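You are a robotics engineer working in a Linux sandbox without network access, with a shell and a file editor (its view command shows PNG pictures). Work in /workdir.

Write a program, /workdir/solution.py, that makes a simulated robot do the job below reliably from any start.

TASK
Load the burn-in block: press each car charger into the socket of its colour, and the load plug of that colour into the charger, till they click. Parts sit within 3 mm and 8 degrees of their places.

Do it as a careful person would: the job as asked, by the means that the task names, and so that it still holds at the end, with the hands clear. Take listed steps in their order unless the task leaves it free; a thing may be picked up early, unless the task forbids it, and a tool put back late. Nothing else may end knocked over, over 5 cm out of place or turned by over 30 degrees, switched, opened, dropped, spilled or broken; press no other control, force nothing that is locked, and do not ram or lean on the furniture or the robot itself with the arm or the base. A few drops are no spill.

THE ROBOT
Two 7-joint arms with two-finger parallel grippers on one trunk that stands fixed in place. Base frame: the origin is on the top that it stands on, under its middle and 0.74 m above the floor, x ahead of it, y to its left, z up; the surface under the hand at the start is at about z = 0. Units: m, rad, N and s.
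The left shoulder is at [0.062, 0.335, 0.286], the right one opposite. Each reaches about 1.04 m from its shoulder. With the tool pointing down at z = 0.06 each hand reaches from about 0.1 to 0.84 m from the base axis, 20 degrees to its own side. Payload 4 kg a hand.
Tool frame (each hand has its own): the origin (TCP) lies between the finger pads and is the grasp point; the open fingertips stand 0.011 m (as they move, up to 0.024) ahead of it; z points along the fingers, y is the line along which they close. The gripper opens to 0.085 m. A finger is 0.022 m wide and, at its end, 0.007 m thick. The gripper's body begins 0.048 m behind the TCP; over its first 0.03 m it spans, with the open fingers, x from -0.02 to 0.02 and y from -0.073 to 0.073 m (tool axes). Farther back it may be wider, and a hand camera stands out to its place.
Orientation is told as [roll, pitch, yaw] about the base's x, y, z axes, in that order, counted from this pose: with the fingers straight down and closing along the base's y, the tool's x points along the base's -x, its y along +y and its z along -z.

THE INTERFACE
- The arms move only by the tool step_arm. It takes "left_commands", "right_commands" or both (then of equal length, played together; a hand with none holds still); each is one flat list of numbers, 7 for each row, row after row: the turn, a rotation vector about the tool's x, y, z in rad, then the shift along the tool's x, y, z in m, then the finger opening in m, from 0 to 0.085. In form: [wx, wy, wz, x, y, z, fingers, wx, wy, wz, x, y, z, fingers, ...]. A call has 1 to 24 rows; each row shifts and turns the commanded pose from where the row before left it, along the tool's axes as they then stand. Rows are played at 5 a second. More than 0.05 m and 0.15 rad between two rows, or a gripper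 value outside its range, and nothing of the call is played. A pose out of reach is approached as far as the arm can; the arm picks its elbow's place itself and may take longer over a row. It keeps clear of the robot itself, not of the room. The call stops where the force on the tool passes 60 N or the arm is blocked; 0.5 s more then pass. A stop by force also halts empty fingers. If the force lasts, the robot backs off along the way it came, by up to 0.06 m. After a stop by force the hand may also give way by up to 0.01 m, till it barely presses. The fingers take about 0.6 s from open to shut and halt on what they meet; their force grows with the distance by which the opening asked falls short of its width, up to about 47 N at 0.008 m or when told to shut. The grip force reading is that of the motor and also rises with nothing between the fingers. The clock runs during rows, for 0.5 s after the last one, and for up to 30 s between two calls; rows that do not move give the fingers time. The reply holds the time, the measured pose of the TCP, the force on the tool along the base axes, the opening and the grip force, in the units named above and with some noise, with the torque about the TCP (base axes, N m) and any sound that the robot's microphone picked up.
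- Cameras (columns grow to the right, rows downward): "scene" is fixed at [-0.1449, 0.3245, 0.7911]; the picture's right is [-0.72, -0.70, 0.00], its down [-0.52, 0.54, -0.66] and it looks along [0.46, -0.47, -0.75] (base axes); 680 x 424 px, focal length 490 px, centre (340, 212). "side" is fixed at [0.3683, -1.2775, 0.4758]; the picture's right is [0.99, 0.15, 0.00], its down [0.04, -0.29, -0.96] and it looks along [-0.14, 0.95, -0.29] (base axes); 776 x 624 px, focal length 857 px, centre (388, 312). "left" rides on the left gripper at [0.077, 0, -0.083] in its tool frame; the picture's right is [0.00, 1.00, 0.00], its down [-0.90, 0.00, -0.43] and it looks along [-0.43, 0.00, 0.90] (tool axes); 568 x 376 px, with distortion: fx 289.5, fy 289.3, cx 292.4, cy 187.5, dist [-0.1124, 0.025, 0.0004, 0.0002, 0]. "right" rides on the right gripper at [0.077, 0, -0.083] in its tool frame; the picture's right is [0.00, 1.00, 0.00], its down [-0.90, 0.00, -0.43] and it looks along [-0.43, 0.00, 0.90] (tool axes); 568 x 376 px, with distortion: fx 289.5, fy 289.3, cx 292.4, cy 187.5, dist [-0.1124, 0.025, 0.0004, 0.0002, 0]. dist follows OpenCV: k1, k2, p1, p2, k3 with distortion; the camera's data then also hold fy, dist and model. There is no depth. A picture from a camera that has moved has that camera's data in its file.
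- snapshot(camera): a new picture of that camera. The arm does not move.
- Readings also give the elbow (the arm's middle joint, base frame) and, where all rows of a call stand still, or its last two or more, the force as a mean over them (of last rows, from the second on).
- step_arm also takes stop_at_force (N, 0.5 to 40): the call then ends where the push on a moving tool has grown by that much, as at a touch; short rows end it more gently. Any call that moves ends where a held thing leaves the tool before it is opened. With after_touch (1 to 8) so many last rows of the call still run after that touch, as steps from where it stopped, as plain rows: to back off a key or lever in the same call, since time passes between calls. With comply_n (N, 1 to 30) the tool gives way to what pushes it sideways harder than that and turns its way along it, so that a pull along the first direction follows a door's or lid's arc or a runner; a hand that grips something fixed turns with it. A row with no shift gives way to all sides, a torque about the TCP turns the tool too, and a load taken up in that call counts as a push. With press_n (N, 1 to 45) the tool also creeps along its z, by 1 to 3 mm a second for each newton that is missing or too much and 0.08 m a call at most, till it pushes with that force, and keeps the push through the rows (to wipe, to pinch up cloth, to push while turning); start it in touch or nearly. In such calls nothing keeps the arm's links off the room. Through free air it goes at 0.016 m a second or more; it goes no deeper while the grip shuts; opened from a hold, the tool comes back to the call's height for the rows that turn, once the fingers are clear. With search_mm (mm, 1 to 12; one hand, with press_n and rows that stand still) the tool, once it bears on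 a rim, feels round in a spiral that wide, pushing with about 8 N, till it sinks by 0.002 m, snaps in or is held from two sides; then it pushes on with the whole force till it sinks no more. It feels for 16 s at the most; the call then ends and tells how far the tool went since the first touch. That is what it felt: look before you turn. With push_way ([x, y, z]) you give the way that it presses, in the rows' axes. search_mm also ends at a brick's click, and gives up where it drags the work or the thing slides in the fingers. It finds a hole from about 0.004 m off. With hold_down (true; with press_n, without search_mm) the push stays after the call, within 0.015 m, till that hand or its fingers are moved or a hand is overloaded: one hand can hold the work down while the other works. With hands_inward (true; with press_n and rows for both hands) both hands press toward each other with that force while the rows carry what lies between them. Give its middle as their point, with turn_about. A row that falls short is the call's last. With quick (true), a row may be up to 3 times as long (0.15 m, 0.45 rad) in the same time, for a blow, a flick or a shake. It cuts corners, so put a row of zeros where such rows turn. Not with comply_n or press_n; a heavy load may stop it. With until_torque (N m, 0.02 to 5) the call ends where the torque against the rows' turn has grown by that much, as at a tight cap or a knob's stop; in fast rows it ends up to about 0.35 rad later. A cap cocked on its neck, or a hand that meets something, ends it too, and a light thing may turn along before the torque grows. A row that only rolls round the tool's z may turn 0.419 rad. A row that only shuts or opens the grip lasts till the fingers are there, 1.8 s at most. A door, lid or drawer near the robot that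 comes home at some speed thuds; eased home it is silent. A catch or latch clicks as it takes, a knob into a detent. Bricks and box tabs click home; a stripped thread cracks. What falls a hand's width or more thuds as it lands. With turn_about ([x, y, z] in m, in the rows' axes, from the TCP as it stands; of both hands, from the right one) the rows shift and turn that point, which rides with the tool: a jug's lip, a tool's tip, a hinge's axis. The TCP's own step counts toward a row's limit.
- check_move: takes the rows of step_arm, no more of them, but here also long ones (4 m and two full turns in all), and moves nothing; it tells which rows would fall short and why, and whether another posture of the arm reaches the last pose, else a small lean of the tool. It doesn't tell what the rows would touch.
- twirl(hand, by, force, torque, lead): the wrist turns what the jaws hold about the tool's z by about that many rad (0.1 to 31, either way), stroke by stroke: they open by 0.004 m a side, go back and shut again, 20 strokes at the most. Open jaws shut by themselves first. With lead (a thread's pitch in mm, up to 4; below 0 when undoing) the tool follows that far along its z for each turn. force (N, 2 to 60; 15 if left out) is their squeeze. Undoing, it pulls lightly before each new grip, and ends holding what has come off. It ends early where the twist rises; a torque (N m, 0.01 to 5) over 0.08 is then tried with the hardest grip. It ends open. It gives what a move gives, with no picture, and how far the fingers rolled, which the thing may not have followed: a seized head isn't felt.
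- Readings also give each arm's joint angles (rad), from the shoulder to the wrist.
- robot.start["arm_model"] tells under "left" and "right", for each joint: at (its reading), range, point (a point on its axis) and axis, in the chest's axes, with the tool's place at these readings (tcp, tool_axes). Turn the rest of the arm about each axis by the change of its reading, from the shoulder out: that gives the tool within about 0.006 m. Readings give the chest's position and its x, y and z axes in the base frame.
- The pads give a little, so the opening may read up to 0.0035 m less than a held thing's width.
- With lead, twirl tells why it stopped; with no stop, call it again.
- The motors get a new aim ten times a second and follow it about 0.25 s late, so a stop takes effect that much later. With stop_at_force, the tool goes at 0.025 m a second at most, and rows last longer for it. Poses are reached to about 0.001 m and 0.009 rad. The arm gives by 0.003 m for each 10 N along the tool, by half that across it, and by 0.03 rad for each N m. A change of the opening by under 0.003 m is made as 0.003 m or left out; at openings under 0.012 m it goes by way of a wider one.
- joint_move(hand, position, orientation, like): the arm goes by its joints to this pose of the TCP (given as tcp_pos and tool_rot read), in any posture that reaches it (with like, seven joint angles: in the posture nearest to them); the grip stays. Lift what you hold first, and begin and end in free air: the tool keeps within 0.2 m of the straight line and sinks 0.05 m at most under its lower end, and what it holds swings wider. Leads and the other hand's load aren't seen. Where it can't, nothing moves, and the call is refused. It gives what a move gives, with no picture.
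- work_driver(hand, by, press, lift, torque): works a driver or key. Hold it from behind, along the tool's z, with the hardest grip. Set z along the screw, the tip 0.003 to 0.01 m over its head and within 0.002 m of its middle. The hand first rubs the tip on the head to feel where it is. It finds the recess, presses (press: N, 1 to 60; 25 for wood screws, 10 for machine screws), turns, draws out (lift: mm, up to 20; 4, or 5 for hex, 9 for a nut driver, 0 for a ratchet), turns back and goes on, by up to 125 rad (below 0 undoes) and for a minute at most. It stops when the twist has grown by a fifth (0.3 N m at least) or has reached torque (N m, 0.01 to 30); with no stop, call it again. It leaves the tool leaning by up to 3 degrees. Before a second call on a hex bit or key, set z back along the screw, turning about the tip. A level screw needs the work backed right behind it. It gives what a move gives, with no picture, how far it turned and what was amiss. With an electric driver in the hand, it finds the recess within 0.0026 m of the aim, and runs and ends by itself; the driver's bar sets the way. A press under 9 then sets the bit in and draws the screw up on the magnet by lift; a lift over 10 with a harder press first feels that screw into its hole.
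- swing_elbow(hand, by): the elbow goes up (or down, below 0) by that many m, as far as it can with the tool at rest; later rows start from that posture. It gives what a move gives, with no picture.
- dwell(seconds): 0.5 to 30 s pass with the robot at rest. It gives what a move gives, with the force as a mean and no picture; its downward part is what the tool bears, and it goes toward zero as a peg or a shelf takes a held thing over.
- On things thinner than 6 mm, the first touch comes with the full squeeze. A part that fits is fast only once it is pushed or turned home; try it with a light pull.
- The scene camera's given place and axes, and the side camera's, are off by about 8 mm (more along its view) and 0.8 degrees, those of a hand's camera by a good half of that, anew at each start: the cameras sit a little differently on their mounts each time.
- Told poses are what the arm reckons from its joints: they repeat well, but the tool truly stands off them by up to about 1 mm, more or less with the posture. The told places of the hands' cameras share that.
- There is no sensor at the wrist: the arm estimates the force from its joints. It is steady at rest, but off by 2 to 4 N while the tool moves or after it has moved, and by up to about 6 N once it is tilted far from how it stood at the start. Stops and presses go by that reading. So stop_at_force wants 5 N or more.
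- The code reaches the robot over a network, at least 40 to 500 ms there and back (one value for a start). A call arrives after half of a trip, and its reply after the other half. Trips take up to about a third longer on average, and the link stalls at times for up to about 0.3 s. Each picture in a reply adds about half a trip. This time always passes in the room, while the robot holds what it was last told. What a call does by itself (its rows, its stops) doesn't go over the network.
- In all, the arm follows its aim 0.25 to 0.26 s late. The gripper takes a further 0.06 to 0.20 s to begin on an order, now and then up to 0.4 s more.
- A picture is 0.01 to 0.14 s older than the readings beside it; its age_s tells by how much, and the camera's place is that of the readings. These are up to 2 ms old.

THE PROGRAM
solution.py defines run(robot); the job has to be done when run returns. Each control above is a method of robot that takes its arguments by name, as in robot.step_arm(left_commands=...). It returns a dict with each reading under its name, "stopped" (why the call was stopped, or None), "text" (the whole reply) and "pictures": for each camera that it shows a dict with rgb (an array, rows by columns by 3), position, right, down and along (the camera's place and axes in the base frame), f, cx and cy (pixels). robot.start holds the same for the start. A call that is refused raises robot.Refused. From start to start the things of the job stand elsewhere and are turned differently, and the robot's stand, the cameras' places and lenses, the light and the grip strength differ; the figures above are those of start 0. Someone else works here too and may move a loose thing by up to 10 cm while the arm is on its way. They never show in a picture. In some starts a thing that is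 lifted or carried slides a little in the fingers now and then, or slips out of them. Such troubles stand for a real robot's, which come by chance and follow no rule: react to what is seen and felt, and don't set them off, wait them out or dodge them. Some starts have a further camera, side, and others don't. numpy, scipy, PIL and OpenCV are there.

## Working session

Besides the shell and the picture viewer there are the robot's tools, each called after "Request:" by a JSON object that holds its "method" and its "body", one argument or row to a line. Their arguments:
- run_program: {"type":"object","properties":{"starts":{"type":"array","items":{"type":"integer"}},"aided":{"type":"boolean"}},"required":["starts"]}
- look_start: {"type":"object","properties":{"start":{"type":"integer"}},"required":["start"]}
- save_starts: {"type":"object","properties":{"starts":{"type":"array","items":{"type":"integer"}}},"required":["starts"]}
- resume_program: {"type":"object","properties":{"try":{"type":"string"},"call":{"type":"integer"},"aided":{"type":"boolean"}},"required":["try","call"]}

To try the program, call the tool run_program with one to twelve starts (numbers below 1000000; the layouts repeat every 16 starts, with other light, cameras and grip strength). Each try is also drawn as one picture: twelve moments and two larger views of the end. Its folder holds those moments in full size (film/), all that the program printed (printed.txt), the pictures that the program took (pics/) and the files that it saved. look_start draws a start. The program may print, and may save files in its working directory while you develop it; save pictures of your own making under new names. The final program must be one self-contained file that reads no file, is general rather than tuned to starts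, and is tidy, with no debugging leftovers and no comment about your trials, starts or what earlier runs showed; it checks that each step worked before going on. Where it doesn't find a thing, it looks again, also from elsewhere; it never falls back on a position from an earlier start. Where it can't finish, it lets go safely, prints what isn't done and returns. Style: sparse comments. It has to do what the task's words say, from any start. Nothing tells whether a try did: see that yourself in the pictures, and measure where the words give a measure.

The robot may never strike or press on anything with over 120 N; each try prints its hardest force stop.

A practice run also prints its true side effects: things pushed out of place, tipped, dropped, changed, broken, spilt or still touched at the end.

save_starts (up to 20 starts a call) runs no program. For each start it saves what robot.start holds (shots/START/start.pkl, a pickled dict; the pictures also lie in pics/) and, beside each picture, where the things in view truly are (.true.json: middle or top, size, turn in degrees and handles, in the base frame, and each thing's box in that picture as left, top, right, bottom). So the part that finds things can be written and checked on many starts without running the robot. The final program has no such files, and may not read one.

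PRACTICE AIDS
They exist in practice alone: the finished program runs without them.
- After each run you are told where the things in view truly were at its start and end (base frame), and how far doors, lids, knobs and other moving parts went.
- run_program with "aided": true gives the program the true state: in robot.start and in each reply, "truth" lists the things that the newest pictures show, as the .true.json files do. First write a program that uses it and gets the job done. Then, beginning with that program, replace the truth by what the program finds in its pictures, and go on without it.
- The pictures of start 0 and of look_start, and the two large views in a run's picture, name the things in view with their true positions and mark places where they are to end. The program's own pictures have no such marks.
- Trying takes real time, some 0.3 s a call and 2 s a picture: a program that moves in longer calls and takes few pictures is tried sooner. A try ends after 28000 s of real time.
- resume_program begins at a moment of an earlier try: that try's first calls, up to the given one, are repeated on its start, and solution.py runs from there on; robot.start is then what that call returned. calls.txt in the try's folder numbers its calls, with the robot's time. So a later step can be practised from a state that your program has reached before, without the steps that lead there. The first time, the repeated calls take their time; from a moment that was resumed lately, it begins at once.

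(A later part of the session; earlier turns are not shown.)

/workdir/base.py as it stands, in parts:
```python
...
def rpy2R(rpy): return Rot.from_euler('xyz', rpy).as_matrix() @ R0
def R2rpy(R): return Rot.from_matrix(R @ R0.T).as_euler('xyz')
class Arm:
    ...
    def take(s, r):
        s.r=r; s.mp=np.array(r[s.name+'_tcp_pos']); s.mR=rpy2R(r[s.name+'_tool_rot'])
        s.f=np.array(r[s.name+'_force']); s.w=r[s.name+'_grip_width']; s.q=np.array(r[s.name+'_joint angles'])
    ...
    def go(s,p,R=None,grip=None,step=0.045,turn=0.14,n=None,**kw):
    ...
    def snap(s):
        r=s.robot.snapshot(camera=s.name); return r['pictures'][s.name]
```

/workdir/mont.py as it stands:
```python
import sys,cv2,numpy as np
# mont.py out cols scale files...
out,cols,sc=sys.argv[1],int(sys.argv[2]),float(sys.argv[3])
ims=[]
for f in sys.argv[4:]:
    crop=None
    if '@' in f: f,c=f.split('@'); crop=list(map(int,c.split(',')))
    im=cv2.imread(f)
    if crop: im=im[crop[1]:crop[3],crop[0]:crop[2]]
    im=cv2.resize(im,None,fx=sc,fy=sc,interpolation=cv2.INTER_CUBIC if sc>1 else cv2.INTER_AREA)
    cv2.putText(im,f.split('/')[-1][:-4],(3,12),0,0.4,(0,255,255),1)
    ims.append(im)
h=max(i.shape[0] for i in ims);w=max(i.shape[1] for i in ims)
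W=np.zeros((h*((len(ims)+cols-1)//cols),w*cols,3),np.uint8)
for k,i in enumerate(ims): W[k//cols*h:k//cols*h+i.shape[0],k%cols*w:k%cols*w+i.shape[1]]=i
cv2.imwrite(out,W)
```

Request:
{"method": "run_program", "body": {
  "starts": [0]
}}

```text
start 0: the program ran to its end; ended at 18 s after 20 calls; force stops 0; side effects: none; picture: runs/003_start0/film.png
truly, at the start (base frame, m): car charger middle [0.38, -0.156, 0.024], turned 23.0 degrees; load plug middle [0.166, -0.316, 0.018], turned -118.0 degrees; car charger middle [0.088, 0.065, 0.012], turned -26.0 degrees; load plug middle [0.36, -0.262, 0.018], turned 161.0 degrees; car charger middle [0.161, -0.238, 0.024], turned -142.0 degrees; load plug middle [0.27, -0.456, 0.013], turned -26.0 degrees; car charger middle [0.316, 0.16, 0.024], turned -170.0 degrees; load plug middle [0.18, -0.426, 0.018], turned 106.0 degrees; burn-in leaflet middle [0.591, -0.123, 0.133], turned -91.0 degrees; orange-sealed box middle [0.372, 0.333, 0.067], turned -90.0 degrees; burn-in block middle [0.235, -0.13, 0.038], turned -90.0 degrees; blue-sealed box middle [0.314, 0.335, 0.067], turned -90.0 degrees; burn-in pallet middle [0.31, -0.13, 0.019], turned -90.0 degrees; red-sealed box middle [0.256, 0.333, 0.067], turned -90.0 degrees; ribbed foam stand middle [0.285, 0.335, 0.017], turned -90.0 degrees; green-sealed box middle [0.198, 0.335, 0.067], turned -90.0 degrees
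truly, at the end (base frame, m): car charger middle [0.38, -0.156, 0.024], turned 23.0 degrees; load plug middle [0.166, -0.316, 0.018], turned -118.0 degrees; car charger middle [0.088, 0.065, 0.012], turned -26.0 degrees; load plug middle [0.36, -0.262, 0.018], turned 161.0 degrees; car charger middle [0.161, -0.238, 0.024], turned -142.0 degrees; load plug middle [0.27, -0.456, 0.013], turned -26.0 degrees; car charger middle [0.316, 0.16, 0.024], turned -170.0 degrees; load plug middle [0.18, -0.426, 0.018], turned 106.0 degrees; burn-in leaflet middle [0.591, -0.123, 0.133], turned -91.0 degrees; scrap tray middle [0.33, -0.33, -0.168], turned -90.0 degrees; orange-sealed box middle [0.372, 0.333, 0.067], turned -90.0 degrees; burn-in pallet middle [0.31, -0.13, 0.019], turned -90.0 degrees; burn-in block middle [0.235, -0.13, 0.038], turned -90.0 degrees; blue-sealed box middle [0.314, 0.335, 0.067], turned -90.0 degrees; red-sealed box middle [0.256, 0.333, 0.067], turned -90.0 degrees; ribbed foam stand middle [0.285, 0.335, 0.017], turned -90.0 degrees
time: 7.4
left_tcp_pos: [0.4512, 0.0901, 0.3113]
left_tool_rot: [0.0, 0.0, 0.0]
left_force: [0.0, 0.0, 0.0]
left_torque: [-0.02, 0.0, 0.0]
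left_grip_width: 0.0853
left_grip_force: 0.1
left_joint angles: [0.305, 0.391, -0.367, 1.384, 0.14, 1.391, 2.47]
left_elbow: [0.213, 0.2879, 0.6761]
right_tcp_pos: [0.36, -0.449, 0.1498]
right_tool_rot: [0.003, -0.001, 1.077]
right_force: [-1.1, -1.3, -0.2]
right_torque: [0.27, -0.23, 0.15]
right_grip_width: 0.0195
right_grip_force: 0.2
right_joint angles: [2.025, -1.527, 0.949, 2.155, 1.154, 2.047, 3.061]
right_elbow: [0.251, -0.7039, 0.3089]
right hand out of reach, approached as far as the arm can: row 9 (row 9: joint 6, 7 at its end (1 is at the shoulder); short by 0.001 m and 0.105 rad)
right joints allow a turn about the tool's z of: [6.283, 0.0]
chest position: [0.0001, 0.0, 0.2859]
chest axes: [[1.0, 0.0, 0.0], [0.0, 1.0, 0.0], [0.0, 0.0, 1.0]]
{'stopped': None, 'text': 'right hand would fall short: row 2 (row 2: joint 4 at its end (1 is at the shoulder); short by 0.08 m and 0.0 rad; no clear posture reaches the last pose from here; it does with the tool turned by [-0.227, 0.122, 0.0] rad about the base axes)', 'right hand would fall short': 'row 2 (row 2: joint 4 at its end (1 is at the shoulder); short by 0.08 m and 0.0 rad; no clear posture reaches the last pose from here; it does with the tool turned by [-0.227, 0.122, 0.0] rad about the base axes)'}
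{'stopped': None, 'text': 'right hand would fall short: row 1, 2 (row 1: joint 1 at its end (1 is at the shoulder); short by 0.056 m and 0.0 rad; another posture of the arm reaches the last pose)', 'right hand would fall short': 'row 1, 2 (row 1: joint 1 at its end (1 is at the shoulder); short by 0.056 m and 0.0 rad; another posture of the arm reaches the last pose)'}
{'stopped': None, 'text': 'right hand would fall short: row 1, 2 (row 1: joint 1 at its end (1 is at the shoulder); short by 0.175 m and 0.0 rad; another posture of the arm reaches the last pose)', 'right hand would fall short': 'row 1, 2 (row 1: joint 1 at its end (1 is at the shoulder); short by 0.175 m and 0.0 rad; another posture of the arm reaches the last pose)'}
['Refused', 'start']
```

```bash
cd /workdir; P=runs/003_start0/pics; ls $P/*side.png; python3 mont.py pics/a.png 3 1.6 $(for f in $(ls $P/*side.png | tail -6); do echo $f@360,80,660,400; done)
```

```text
runs/003_start0/pics/000_side.png
runs/003_start0/pics/002_side.png
runs/003_start0/pics/004_side.png
runs/003_start0/pics/007_side.png
runs/003_start0/pics/010_side.png
runs/003_start0/pics/013_side.png
runs/003_start0/pics/017_side.png
```

View /workdir/pics/a.png

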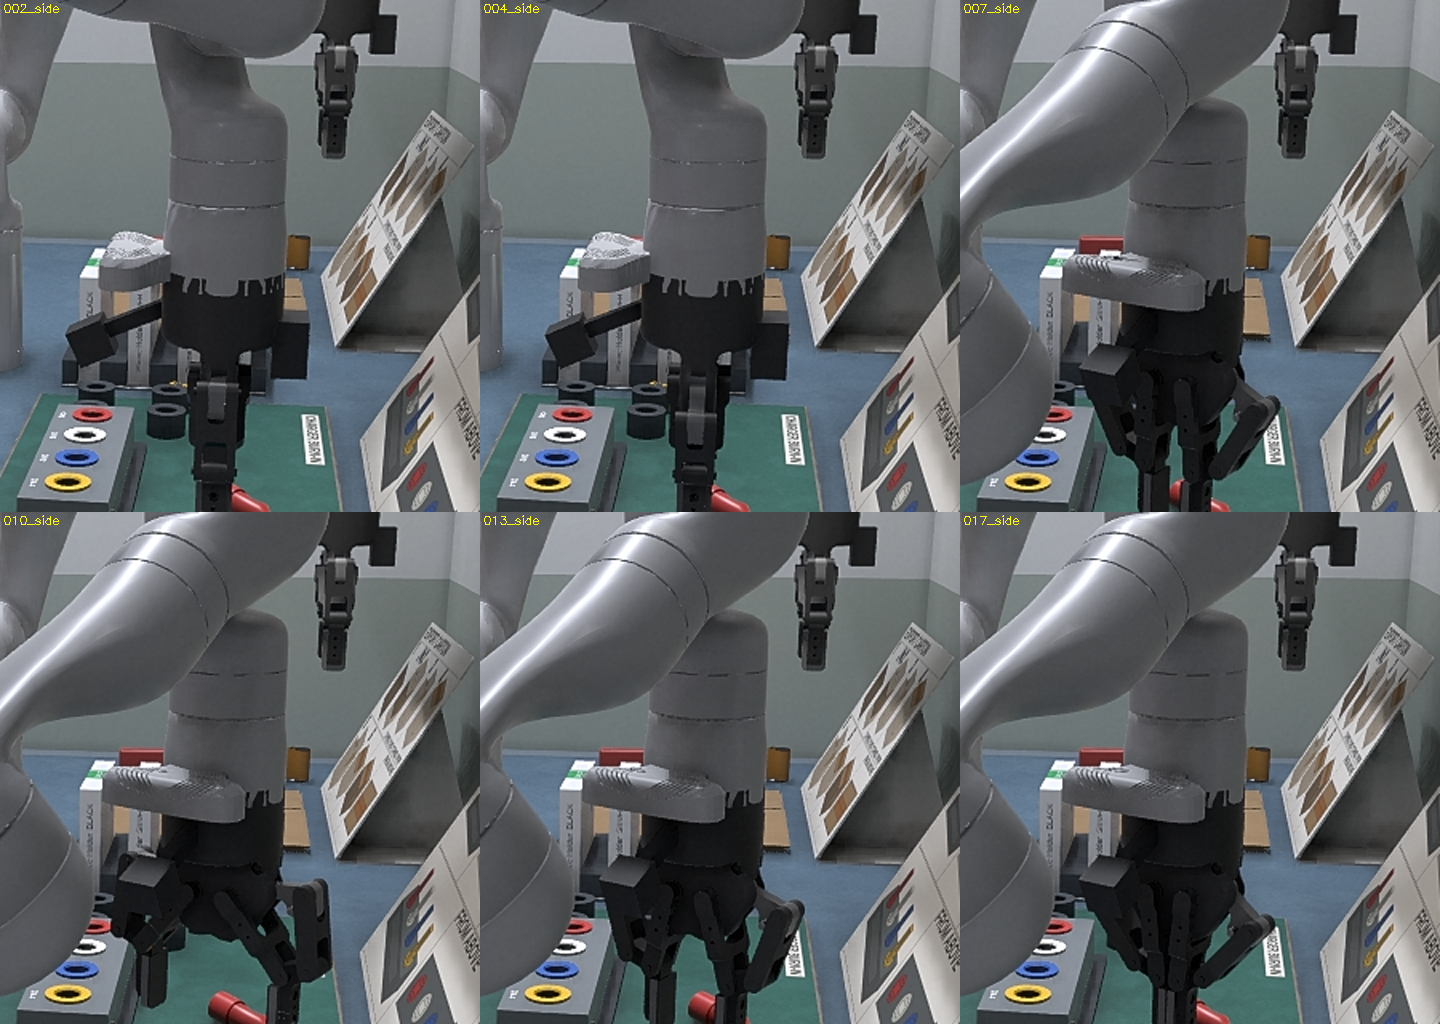

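```bash
cd /workdir; cat > kin.py <<'E'
def skew(v): return np.array([[0,-v[2],v[1]],[v[2],0,-v[0]],[-v[1],v[0],0]])
class Kin:
    def __init__(s,start,name):
        m=start['arm_model'][name]; c=np.array(start['chest position']); A=np.array(start['chest axes']).T
        s.at=np.array(m['at']); s.lim=np.array(m['range']); s.pt=np.array(m['point'])@A.T+c
        s.ax=np.array(m['axis'])@A.T; s.ax/=np.linalg.norm(s.ax,axis=1)[:,None]
        s.tcp=A@m['tcp']+c; s.Rt=Rot.from_matrix(A@np.array(m['tool_axes']).T).as_matrix()
        s.K=np.array([skew(a) for a in s.ax]); s.K2=s.K@s.K
    def fk(s,q):
        d=q-s.at; Rs=np.eye(3)+np.sin(d)[:,None,None]*s.K+(1-np.cos(d))[:,None,None]*s.K2
        R=np.eye(3);t=np.zeros(3);P=np.empty((7,3));W=np.empty((7,3))
        for i in range(7):
            P[i]=R@s.pt[i]+t;W[i]=R@s.ax[i];R=R@Rs[i];t=P[i]-R@s.pt[i]
        return R@s.tcp+t,R@s.Rt,P,W
    def ik(s,p,R,q,it=60,pull=True):
        q=np.array(q,float);lo,hi=s.lim[:,0]+0.02,s.lim[:,1]-0.02;mid=(lo+hi)/2;half=(hi-lo)/2
        for k in range(it):
            t,Rq,P,W=s.fk(q)
            e=np.r_[p-t,0.3*Rot.from_matrix(R@Rq.T).as_rotvec()]
            J=np.vstack([np.cross(W,t-P).T,0.3*W.T])
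            Ji=J.T@np.linalg.inv(J@J.T+1e-4*np.eye(6)); dq=Ji@e
            if pull and k<it-10:
                g=np.cross(W[:3],P[3]-P[:3])[:,2]; u=(q-mid)/half
                dq+=(np.eye(7)-Ji@J)@(np.r_[g,0,0,0,0]*1.5-0.5*u**7)
            q=np.clip(q+dq*min(1,0.4/np.abs(dq).max()),lo,hi)
        return q,np.linalg.norm(e)
    def solve(s,p,R,q0):
        best=None
        rng=np.random.default_rng(0)
        for k in range(12):
            q,e=s.ik(np.array(p),R,q0 if k==0 else rng.uniform(s.lim[:,0],s.lim[:,1])*0.7)
            if e>1e-3: continue
            P=s.fk(q)[2]; u=np.abs(q-s.lim.mean(1))/(s.lim[:,1]-s.lim[:,0])*2
            c=-P[3][2]*10+3*(u**8).sum()+0.1*np.abs(q-q0).sum()
            if best is None or c<best[0]: best=(c,q)
        return best and best[1]
def jmove(a,p,R):
    k=Kin(a.robot.start,a.name); q=k.solve(p,R,a.q); t0=a.r['time']
    r=a.robot.joint_move(hand=a.name,position=list(map(float,p)),orientation=list(map(float,R2rpy(R))),like=list(map(float,q)))
    a.take(r);a.p=np.array(p,float);a.R=R
    print('jmove',np.round(q,2),a.q,np.round(a.mp-p,4),round(r['time']-t0,1),r['stopped'],'fk err',np.round(k.fk(a.q)[0]-a.mp,4))
    return r
E
cat > mk.sh <<'E'
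#!/bin/bash
cat base.py kin.py "$1" > solution.py
E
cat > e2.py <<'E'
def run(robot):
    a=Arm(robot,'right'); b=Arm(robot,'left')
    T=Rot.from_euler('x',-0.2).as_matrix()
    p=np.array([0.30,-0.70,0.27])
    r=jmove(a,p,T@rpy2R([0,0,0])); print(r['text']); robot.snapshot(camera='side')
    a.go(p,grip=0.02,n=5); robot.snapshot(camera='side')
    r=jmove(a,p,T@rpy2R([0,0,-np.pi/2])); robot.snapshot(camera='side'); a.snap()
    for g in (0.085,0.04,0.0):
        a.go(p,grip=g,n=5); robot.snapshot(camera='side'); a.snap()
    r=jmove(a,p,T@rpy2R([0,0,np.pi/2])); robot.snapshot(camera='side')
    r=jmove(a,np.array([0.3,-0.3,0.3]),rpy2R([0,0,0])); robot.snapshot(camera='side')
    r=jmove(a,np.array([0.3,-0.3,0.35]),rpy2R([0,0,0]))
    r=jmove(a,np.array([0.3,-0.2,0.35]),rpy2R([0,0.6,1.0])); a.snap()
    r=jmove(a,np.array([0.3,-0.3,0.35]),rpy2R([0,-1.4,0])); a.snap()
    r=jmove(a,np.array([0.3,-0.3,0.45]),rpy2R([0,-2.1,0])); a.snap()
E
./mk.sh e2.py
```

```text
(no output)
```

Request:
{"method": "run_program", "body": {
  "starts": [0],
  "aided": true
}}

```text
start 0: the program crashed; ended at 74 s after 23 calls; force stops 0; side effects: none; picture: runs/004_start0/film.png
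truly, at the start (base frame, m): car charger middle [0.38, -0.156, 0.024], turned 23.0 degrees; load plug middle [0.166, -0.316, 0.018], turned -118.0 degrees; car charger middle [0.088, 0.065, 0.012], turned -26.0 degrees; load plug middle [0.36, -0.262, 0.018], turned 161.0 degrees; car charger middle [0.161, -0.238, 0.024], turned -142.0 degrees; load plug middle [0.27, -0.456, 0.013], turned -26.0 degrees; car charger middle [0.316, 0.16, 0.024], turned -170.0 degrees; load plug middle [0.18, -0.426, 0.018], turned 106.0 degrees; burn-in leaflet middle [0.591, -0.123, 0.133], turned -91.0 degrees; orange-sealed box middle [0.372, 0.333, 0.067], turned -90.0 degrees; burn-in block middle [0.235, -0.13, 0.038], turned -90.0 degrees; blue-sealed box middle [0.314, 0.335, 0.067], turned -90.0 degrees; burn-in pallet middle [0.31, -0.13, 0.019], turned -90.0 degrees; red-sealed box middle [0.256, 0.333, 0.067], turned -90.0 degrees; ribbed foam stand middle [0.285, 0.335, 0.017], turned -90.0 degrees; green-sealed box middle [0.198, 0.335, 0.067], turned -90.0 degrees
truly, at the end (base frame, m): car charger middle [0.38, -0.156, 0.024], turned 23.0 degrees; load plug middle [0.166, -0.316, 0.018], turned -118.0 degrees; car charger middle [0.088, 0.065, 0.012], turned -26.0 degrees; load plug middle [0.36, -0.262, 0.018], turned 161.0 degrees; car charger middle [0.161, -0.238, 0.024], turned -142.0 degrees; load plug middle [0.27, -0.456, 0.013], turned -26.0 degrees; car charger middle [0.316, 0.16, 0.024], turned -170.0 degrees; load plug middle [0.18, -0.426, 0.018], turned 106.0 degrees; burn-in block middle [0.235, -0.13, 0.038], turned -90.0 degrees; burn-in leaflet middle [0.591, -0.123, 0.133], turned -91.0 degrees; burn-in pallet middle [0.31, -0.13,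 0.019], turned -90.0 degrees; orange-sealed box middle [0.372, 0.333, 0.067], turned -90.0 degrees; blue-sealed box middle [0.314, 0.335, 0.067], turned -90.0 degrees; red-sealed box middle [0.256, 0.333, 0.067], turned -90.0 degrees; ribbed foam stand middle [0.285, 0.335, 0.017], turned -90.0 degrees; green-sealed box middle [0.198, 0.335, 0.067], turned -90.0 degrees
jmove [-0.41  0.27  0.64  1.74 -0.06  1.01 -2.09] [-0.384  0.274  0.684  1.738 -0.082  1.023 -2.065] [-0.0001  0.      0.    ] 13.5 None fk err [-0.0006 -0.0001 -0.0002]
time: 13.5
left_tcp_pos: [0.4512, 0.09, 0.3112]
left_tool_rot: [0.0, 0.0, 0.0]
left_force: [0.1, 0.0, 0.0]
left_torque: [0.01, 0.01, 0.0]
left_grip_width: 0.0853
left_grip_force: 0.0
left_joint angles: [0.305, 0.391, -0.367, 1.384, 0.14, 1.393, 2.468]
left_elbow: [0.213, 0.2879, 0.6761]
right_tcp_pos: [0.2999, -0.7, 0.27]
right_tool_rot: [-0.196, 0.003, 0.006]
right_force: [2.1, -2.2, -0.3]
right_torque: [0.53, 0.22, 0.04]
right_grip_width: 0.0853
right_grip_force: 0.0
right_joint angles: [-0.384, 0.274, 0.684, 1.738, -0.082, 1.023, -2.065]
right_elbow: [0.1661, -0.38, 0.69]
chest position: [0.0001, 0.0, 0.2859]
chest axes: [[1.0, 0.0, 0.0], [0.0, 1.0, 0.0], [0.0, 0.0, 1.0]]
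jmove [-1.3   0.28 -0.5   1.71  0.31  1.05  2.26] [-1.257  0.272 -0.443  1.717  0.295  1.04   2.271] [ 0.      0.     -0.0001] 13.5 None fk err [-0.0001 -0.0006  0.0002]
jmove [-1.11  0.26 -0.25  1.72  0.22  1.03 -0.8 ] [-1.052  0.248 -0.175  1.721  0.197  1.028 -0.771] [-0.0003  0.0002  0.0001] 10.0 None fk err [0.     0.0001 0.0002]
jmove [-1.53  0.38 -2.02  1.99  0.35  1.34  2.54] [-1.51   0.393 -2.025  1.99   0.361  1.346  2.512] [-0.0004 -0.0004 -0.0005] 10.6 None fk err [-0.0002  0.     -0.    ]
jmove [-1.57  0.38 -2.12  1.85  0.33  1.51  2.54] [-1.485  0.436 -2.108  1.847  0.372  1.531  2.457] [-0.0001 -0.0003 -0.0001] 1.6 None fk err [ 0.0001 -0.0001  0.0002]
jmove [-1.85 -0.46 -2.14  1.49  0.01  1.85 -2.39] [-1.784 -0.513 -1.993  1.489 -0.031  1.859 -2.302] [-0.0002 -0.0002  0.0005] 14.6 None fk err [ 0.0002 -0.0003  0.0004]
Traceback (most recent call last):
  File "solution.py", line 88, in run
    r=jmove(a,np.array([0.3,-0.3,0.35]),rpy2R([0,-1.4,0])); a.snap()
  File "solution.py", line 71, in jmove
    r=a.robot.joint_move(hand=a.name,position=list(map(float,p)),orientation=list(map(float,R2rpy(R))),like=list(map(float,q)))
                                                                                                                 ~~~^^^^^^^^^
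TypeError: 'NoneType' object is not iterable
```

```bash
cd /workdir; P=runs/004_start0/pics; ls $P/*side.png; cat > grid.py <<'E'
import json,cv2,numpy as np,glob
from base import *
fs=sorted(glob.glob('runs/004_start0/pics/*side.png'))
T=Rot.from_euler('x',-0.2).as_matrix(); p=np.array([0.30,-0.70,0.27])
out=[]
for i,yaw,ax in ((2,0,0),(3,-np.pi/2,1),(4,-np.pi/2,1)):
    im=cv2.imread(fs[i]); c=json.load(open(fs[i][:-3]+'json')); R=T@rpy2R([0,0,yaw])
    u=np.arange(-0.12,0.12,0.0005); z=np.arange(-0.33,0.04,0.0005)
    U,Z=np.meshgrid(u,z); X=p+U[...,None]*R[:,ax]+Z[...,None]*R[:,2]-c['position']
    d=X@c['along']; mx=c['cx']+c['f']*(X@c['right'])/d; my=c['cy']+c['f']*(X@c['down'])/d
    o=cv2.remap(im,mx.astype('f4'),my.astype('f4'),cv2.INTER_CUBIC); o=(255*(o/255)**0.6).astype('u1')
    for k in range(-120,120,20): cv2.line(o,((k+120)*2,0),((k+120)*2,740),(0,200,255) if k else (0,0,255),1); cv2.putText(o,str(k),((k+120)*2,10),0,0.35,(255,0,0))
    for k in range(-320,40,20): cv2.line(o,(0,(k+330)*2),(480,(k+330)*2),(0,200,255) if k else (0,0,255),1); cv2.putText(o,str(k),(0,(k+330)*2),0,0.35,(255,0,0))
    out.append(o)
cv2.imwrite('pics/a.png',np.hstack(out))
E
python3 grid.py
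```

```text
runs/004_start0/pics/000_side.png
runs/004_start0/pics/003_side.png
runs/004_start0/pics/005_side.png
runs/004_start0/pics/008_side.png
runs/004_start0/pics/011_side.png
runs/004_start0/pics/014_side.png
runs/004_start0/pics/018_side.png
runs/004_start0/pics/022_side.png
runs/004_start0/pics/025_side.png
```

View /workdir/pics/a.png

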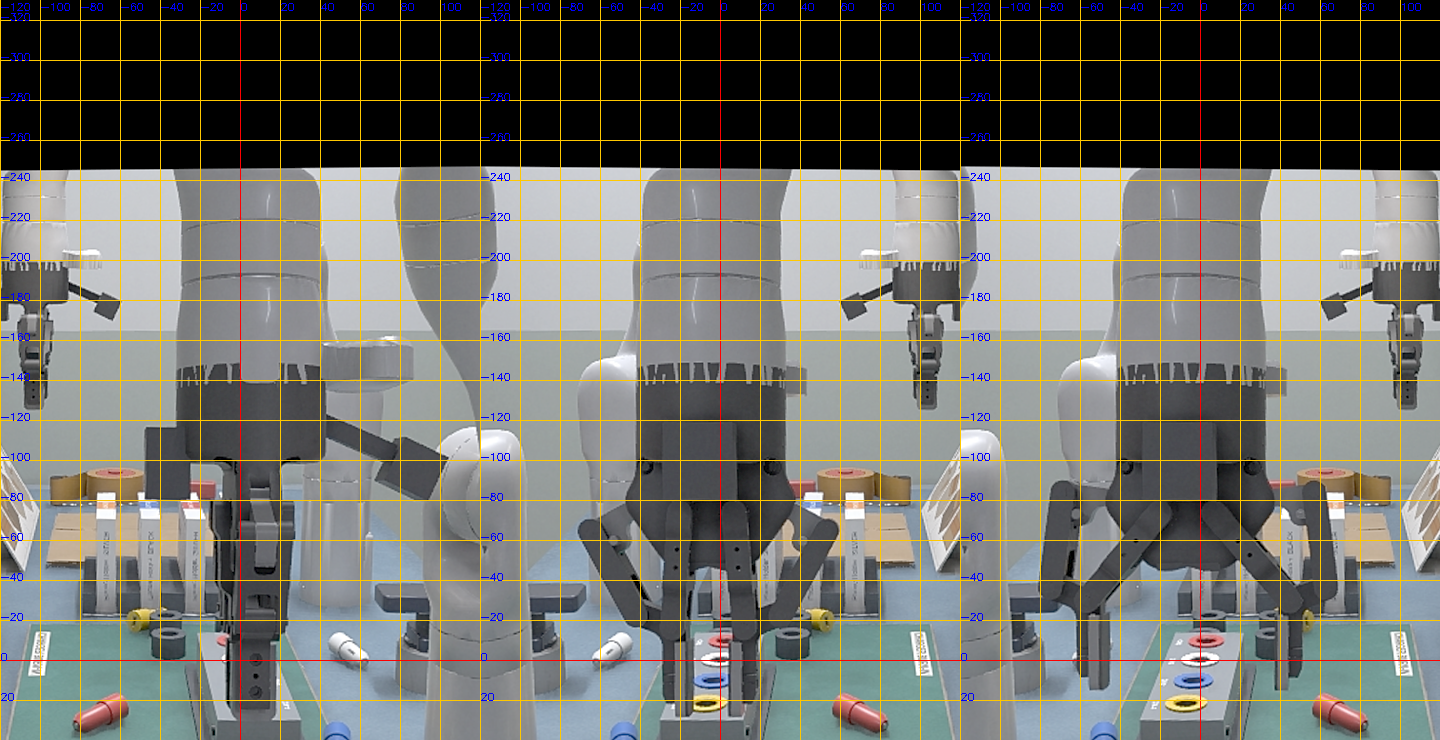

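```bash
cd /workdir
cat > geo.py <<'E'
import json,cv2,numpy as np,glob
def load(f):
    c=json.load(open(f[:-3]+'json')); c={k:(np.array(v) if isinstance(v,list) else v) for k,v in c.items()}
    c['rgb']=cv2.imread(f)[:,:,::-1].copy(); return c
def KD(c): return np.array([[c['f'],0,c['cx']],[0,c.get('fy',c['f']),c['cy']],[0,0,1.]]),np.array(c.get('dist',np.zeros(5)),float)
def proj(c,X):
    K,D=KD(c); Y=(np.reshape(X,(-1,3))-c['position'])@np.array([c['right'],c['down'],c['along']]).T
    return cv2.projectPoints(Y,np.zeros(3),np.zeros(3),K,D)[0].reshape(np.shape(X)[:-1]+(2,))
def back(c,uv,z):
    K,D=KD(c); n=cv2.undistortPoints(np.reshape(uv,(-1,1,2)).astype(float),K,D)[:,0]
    d=n[:,:1]*c['right']+n[:,1:]*c['down']+c['along']; return c['position']+d*((z-c['position'][2])/d[:,2:])
def ortho(c,x0,x1,y0,y1,z,res,grid=None):
    X,Y=np.meshgrid(np.arange(x0,x1,res),np.arange(y0,y1,res),indexing='ij')
    m=proj(c,np.stack([X,Y,X*0+z],-1)).astype('f4'); o=cv2.remap(c['rgb'][:,:,::-1],m[...,0],m[...,1],cv2.INTER_CUBIC)
    if grid:
        o=np.ascontiguousarray(o)
        for x in np.arange(np.ceil(x0/grid),x1/grid)*grid:
            k=int(round((x-x0)/res)); o[k:k+1,::3]=(0,255,255); cv2.putText(o,'%.0f'%(x*1000),(0,k),0,0.35,(255,255,255))
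        for y in np.arange(np.ceil(y0/grid),y1/grid)*grid:
            k=int(round((y-y0)/res)); o[::3,k:k+1]=(0,255,255); cv2.putText(o,'%.0f'%(y*1000),(k,10),0,0.35,(255,255,255))
    return o
E
python3 -c "
from geo import *
P='runs/002_start0/pics/'
a=ortho(load(P+'018_right.png'),0.335,0.425,-0.2,-0.11,0.024,0.0002,0.01)
b=ortho(load(P+'023_right.png'),0.315,0.405,-0.31,-0.22,0.024,0.0002,0.01)
c=ortho(load(P+'015_right.png'),0.19,0.28,-0.26,0.0,0.063,0.0002,0.01)
W=np.zeros((910,1310,3),'u1');W[:a.shape[0],:a.shape[1]]=a;W[:b.shape[0],460:460+b.shape[1]]=b;W[455:455+c.shape[0],:c.shape[1]]=c
cv2.imwrite('pics/a.png',W)
"
```

```text
(no output)
```

View /workdir/pics/a.png

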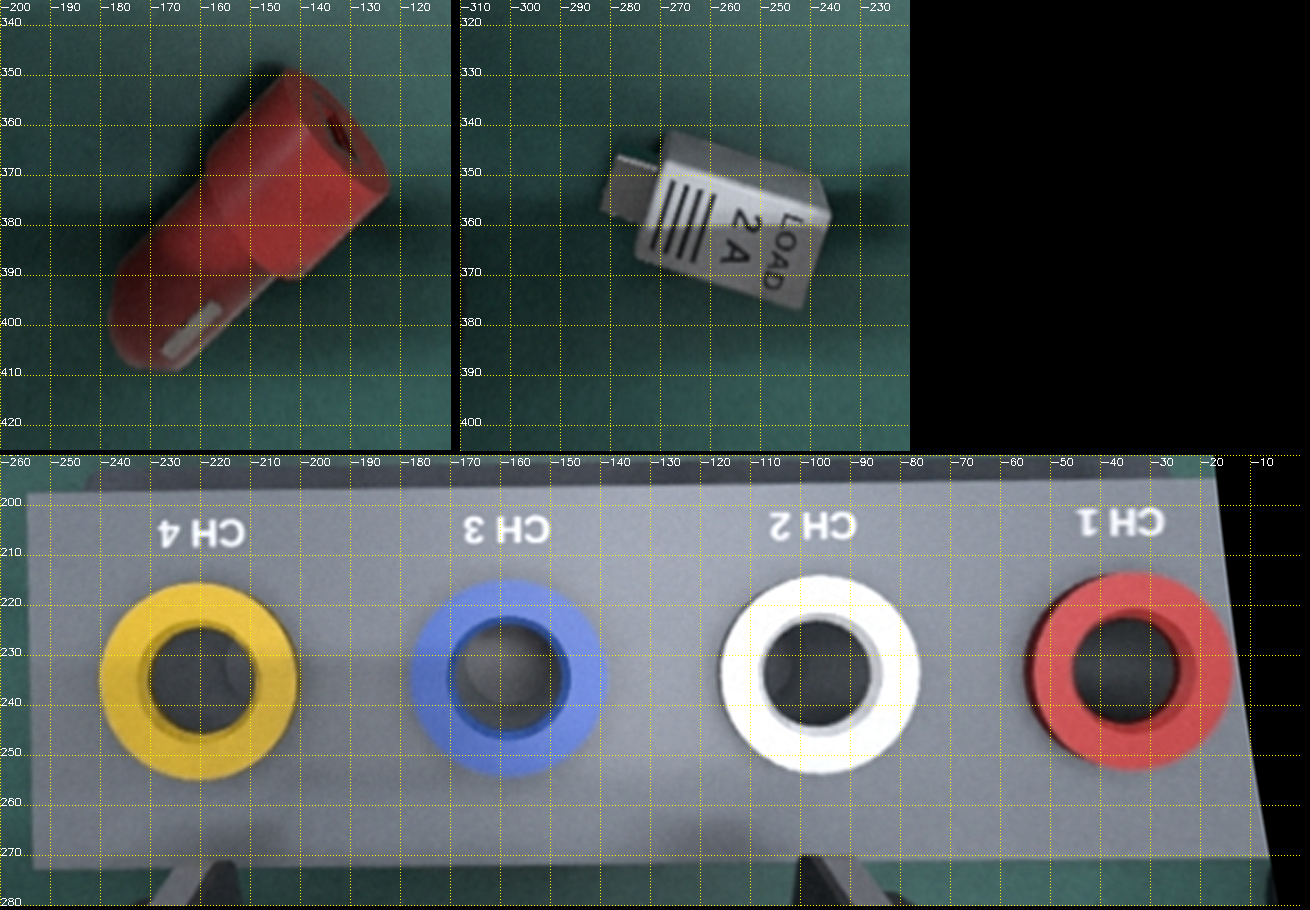

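```bash
cd /workdir; cat >> kin.py <<'E'
def unit(v): v=np.array(v,float); return v/np.linalg.norm(v)
def toolR(z,y):
    z=unit(z); y=unit(y-z*(z@y)); return np.array([np.cross(y,z),y,z]).T
UP=np.array([0,0,1.])
def rep(tag,a):
    r=a.r; print(tag,'t',r['time'],a.mp,r[a.name+'_tool_rot'],'F',a.f,'w',a.w,r[a.name+'_grip_force'],r['stopped'],{k:v for k,v in r.items() if not any(s in k for s in('left','right_t','right_f','right_g','right_j','right_e','right j','chest','text','time','stopped','pictures','truth'))})
def truth(a,near):
    r=a.robot.snapshot(camera='side')
    for t in r['truth'] if isinstance(r['truth'],list) else r['truth']['things']:
        if t['name'] in('car charger','load plug') and np.linalg.norm(np.array(t['centre'][:2])-near[:2])<0.04: print('   truth',t['name'],t['centre'],t['yaw'],t['tilt'],t['foot_top_z'])
E
cat > e3.py <<'E'
def run(robot):
    a=Arm(robot,'right'); b=Arm(robot,'left')
    b.go([0.35,0.35,0.35])
    n=unit([0.70,-0.71,0]); ax=unit(n-UP*0.087); c=np.array([0.38,-0.156,0.024])
    g=c-ax*0.019
    R=toolR(n-UP,np.cross(n,UP))
    if R[2,0]<0: R=toolR(n-UP,-np.cross(n,UP))
    tcp=g-R[:,2]*0.018
    jmove(a,tcp+UP*0.15,R); a.go(tcp+UP*0.03,grip=0.045); a.snap()
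    a.go(tcp,step=0.01,stop_at_force=10); rep('down',a); a.snap()
    a.go(tcp,grip=0.0,n=4); rep('grip',a); a.snap()
    a.go(tcp+UP*0.2); a.snap()
    axt=R.T@ax
    beta=np.arccos(axt[2]); print('beta',beta)
    Ri=toolR([-np.sin(beta),0,-np.cos(beta)],np.array([0,1,0.]))
    if Ri[2,0]>0: Ri=toolR(Ri[:,2],-Ri[:,1])
    print(Ri@axt)
    s=np.array([0.235,-0.04,0.063]); tip=R.T@(c+ax*0.03-tcp)
    p=s-Ri@tip
    jmove(a,p+UP*0.12,Ri); a.go(p+UP*0.01); a.snap(); truth(a,s)
    a.go(p-UP*0.02,step=0.005,stop_at_force=8); rep('in',a); a.snap(); truth(a,s)
    a.go(p-UP*0.036,step=0.003,stop_at_force=8); rep('in',a); a.snap(); truth(a,s)
    a.go(a.p,grip=0.04,n=4); rep('open',a); truth(a,s)
    a.go(a.p-Ri[:,2]*0.04); a.go(a.p+UP*0.1)
    jmove(a,s+UP*0.15,rpy2R([0,0,0])); a.go(s+UP*0.06); a.snap(); truth(a,s)
    a.go(s+[0.03,0,0.07],rpy2R([0,0.5,0])); a.snap()
    a.go(s+UP*0.08,rpy2R([0,0,0]))
E
./mk.sh e3.py
```

```text
(no output)
```

Request:
{"method": "run_program", "body": {
  "starts": [0],
  "aided": true
}}

```text
start 0: the program ran to its end; ended at 54 s after 31 calls; force stops 0; side effects: none; picture: runs/005_start0/film.png
truly, at the start (base frame, m): car charger middle [0.38, -0.156, 0.024], turned 23.0 degrees; load plug middle [0.166, -0.316, 0.018], turned -118.0 degrees; car charger middle [0.088, 0.065, 0.012], turned -26.0 degrees; load plug middle [0.36, -0.262, 0.018], turned 161.0 degrees; car charger middle [0.161, -0.238, 0.024], turned -142.0 degrees; load plug middle [0.27, -0.456, 0.013], turned -26.0 degrees; car charger middle [0.316, 0.16, 0.024], turned -170.0 degrees; load plug middle [0.18, -0.426, 0.018], turned 106.0 degrees; burn-in leaflet middle [0.591, -0.123, 0.133], turned -91.0 degrees; orange-sealed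 box middle [0.372, 0.333, 0.067], turned -90.0 degrees; burn-in block middle [0.235, -0.13, 0.038], turned -90.0 degrees; blue-sealed box middle [0.314, 0.335, 0.067], turned -90.0 degrees; burn-in pallet middle [0.31, -0.13, 0.019], turned -90.0 degrees; red-sealed box middle [0.256, 0.333, 0.067], turned -90.0 degrees; ribbed foam stand middle [0.285, 0.335, 0.017], turned -90.0 degrees; green-sealed box middle [0.198, 0.335, 0.067], turned -90.0 degrees
truly, at the end (base frame, m): car charger middle [0.235, -0.04, 0.069], turned 12.0 degrees; load plug middle [0.166, -0.316, 0.018], turned -118.0 degrees; car charger middle [0.088, 0.065, 0.012], turned -26.0 degrees; load plug middle [0.36, -0.262, 0.018], turned 161.0 degrees; car charger middle [0.161, -0.238, 0.024], turned -142.0 degrees; load plug middle [0.27, -0.456, 0.013], turned -25.0 degrees; car charger middle [0.316, 0.16, 0.024], turned -169.0 degrees; load plug middle [0.18, -0.426, 0.018], turned 106.0 degrees; burn-in block middle [0.235, -0.13, 0.038], turned -90.0 degrees; burn-in pallet middle [0.31, -0.13, 0.019], turned -90.0 degrees; orange-sealed box middle [0.372, 0.333, 0.067], turned -90.0 degrees; blue-sealed box middle [0.314, 0.335, 0.067], turned -90.0 degrees; red-sealed box middle [0.256, 0.333, 0.067], turned -90.0 degrees; green-sealed box middle [0.198, 0.335, 0.067], turned -90.0 degrees; ribbed foam stand middle [0.285, 0.335, 0.017], turned -90.0 degrees; rework pallet middle [0.3, -0.12, -0.185], turned -90.0 degrees
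jmove [ 1.46  0.49  0.38  2.04  0.67  1.04 -2.35] [ 1.473  0.489  0.394  2.04   0.663  1.031 -2.346] [-0.0008  0.0001  0.0001] 18.3 None fk err [ 0.0002  0.0007 -0.    ]
down t 21.6 [ 0.3577 -0.1338  0.0381] [-0.002, 0.787, 2.351] F [ 0.  -1.9  0.8] w 0.0452 0.1 None {}
grip t 23.4 [ 0.3576 -0.1337  0.0383] [-0.002, 0.787, 2.351] F [ 0.4 -1.8  1. ] w 0.026 47.1 None {'right_mean force': [0.31, -1.88, 0.98]}
beta 0.6986166729134293
[-6.17915834e-17 -6.49560994e-17 -1.00000000e+00]
jmove [ 0.48  0.55 -0.26  1.58 -0.31  1.57 -0.65] [ 0.48   0.552 -0.248  1.581 -0.316  1.566 -0.639] [0.0004 0.0001 0.0001] 6.8 None fk err [0.0005 0.0001 0.0002]
   truth car charger [0.235, -0.04, 0.102] 12.0 1 [0.071, 0.132]
in t 35.5 [ 0.2468 -0.0407  0.1067] [0.0, -0.702, 3.142] F [-0.3 -2.5  5.1] w 0.026 47.1 None {}
   truth car charger [0.235, -0.04, 0.073] 12.0 1 [0.043, 0.103]
go right [ 0.2466 -0.04    0.0898] -> [ 0.2469 -0.0405  0.103 ] stopped in row 4 (right hand): the force on the tool changed by as much as was asked; the commanded pose now lies on the row's line, as far along as the tool got
in t 37.3 [ 0.2469 -0.0405  0.103 ] [0.002, -0.704, 3.14] F [ 0.6 -0.8 -0.9] w 0.026 46.6 stopped in row 4 (right hand): the force on the tool changed by as much as was asked; the commanded pose now lies on the row's line, as far along as the tool got {}
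   truth car charger [0.235, -0.04, 0.069] 12.0 1 [0.039, 0.1]
open t 39.2 [ 0.2469 -0.0405  0.1038] [0.002, -0.704, 3.14] F [ 1.  -0.9  0.4] w 0.0405 0.1 None {'right_mean force': [0.9, -0.85, 0.12]}
   truth car charger [0.235, -0.04, 0.069] 12.0 1 [0.039, 0.1]
jmove [ 0.6   0.23 -0.51  1.97  0.13  0.98  1.97] [ 0.581  0.229 -0.529  1.967  0.138  0.981  1.962] [-0.0003 -0.0005 -0.0003] 8.3 None fk err [ 0.0005 -0.0001 -0.    ]
   truth car charger [0.235, -0.04, 0.069] 12.0 1 [0.039, 0.1]
```

```bash
cd /workdir; P=runs/005_start0/pics; python3 mont.py pics/a.png 3 0.9 $(ls $P/*right.png | tail -9)
```

```text
(no output)
```

View /workdir/pics/a.png

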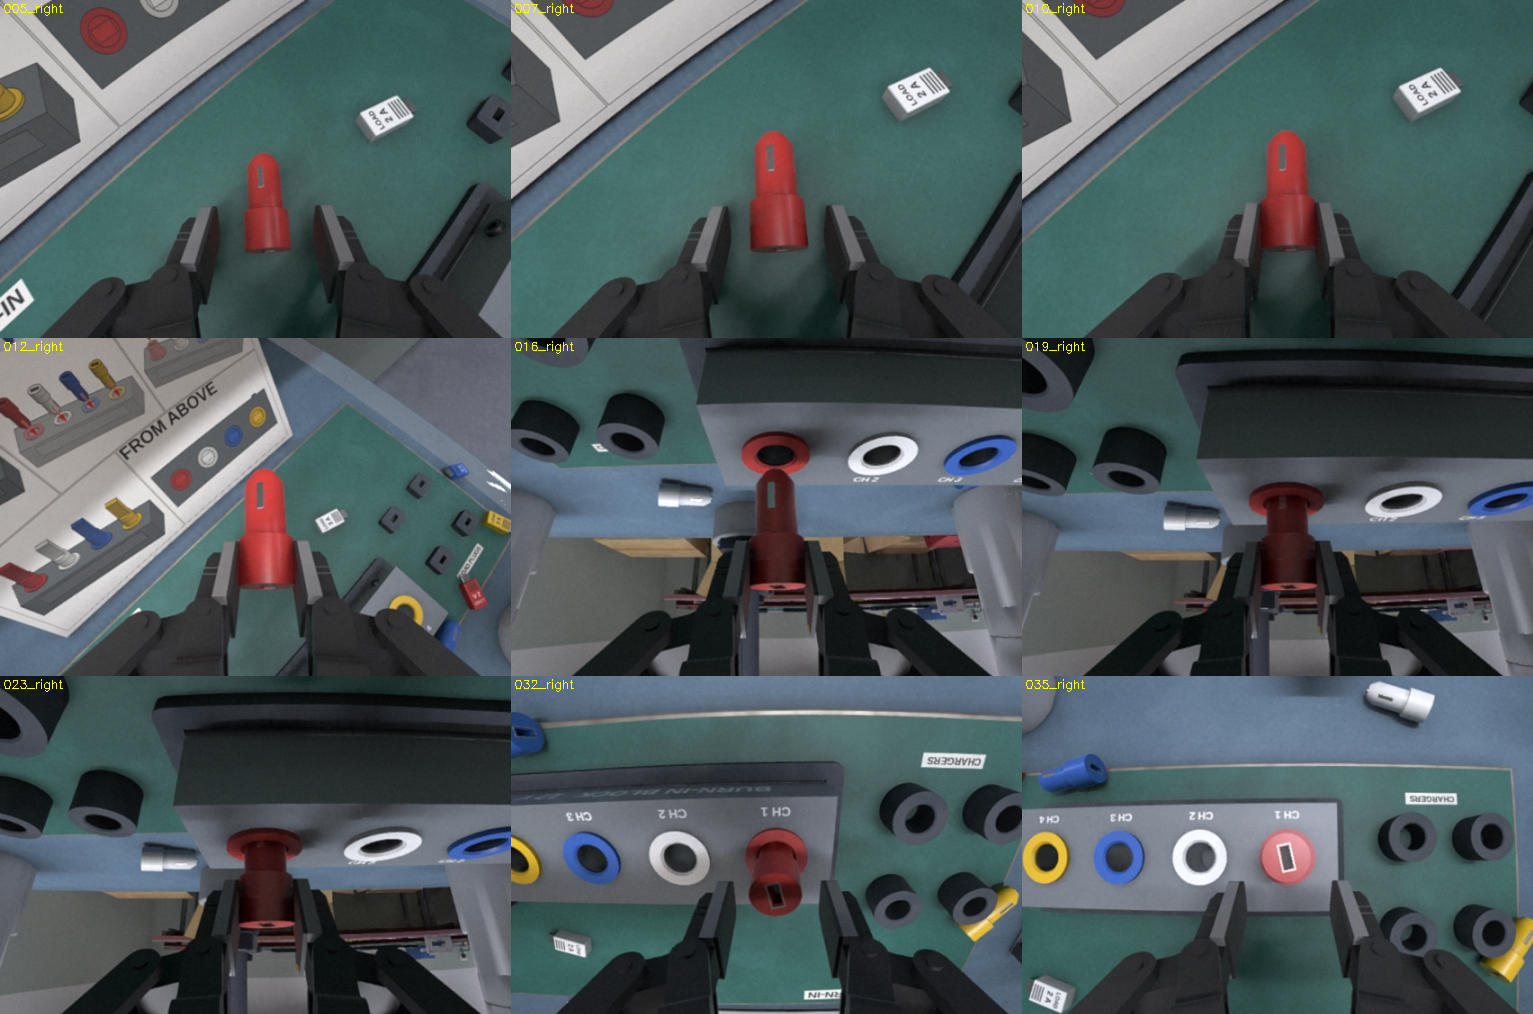

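```bash
cd /workdir; cat > e4.py <<'E'
def run(robot):
    a=Arm(robot,'right'); a.grip=0.04
    s=np.array([0.235,-0.04,0.063])
    yaw0=np.radians(12-90)
    a.go(s+UP*0.08,rpy2R([0,0,yaw0])); 
    a.go(s+UP*(0.036+0.010),step=0.01,stop_at_force=8); rep('down',a)
    a.go(a.p,grip=0.0,n=4); rep('grip',a); truth(a,s)
    a.go(a.p+UP*0.003); truth(a,s)
    a.go(a.p,rpy2R([0,0,0])); rep('turn',a); truth(a,s)
    for k in range(14):
        r=a.go(a.p-UP*0.002,n=3); rep('press',a)
        if 'sound' in r['text'] or 'click' in r['text']: print(r['text'])
        if a.f[2]>40: break
    truth(a,s)
    a.go(a.mp+UP*0.001); rep('relax',a); truth(a,s)
    a.go(a.p,grip=0.04,n=4); a.go(s+UP*0.1); truth(a,s)
    a.go(s+[0.03,0,0.07],rpy2R([0,0.5,0])); a.snap()
    a.go(s+[0.0,0,0.04],rpy2R([0,0.7,0])); a.snap()
    a.go(s+UP*0.12,rpy2R([0,0,0]))
E
./mk.sh e4.py
```

```text
(no output)
```

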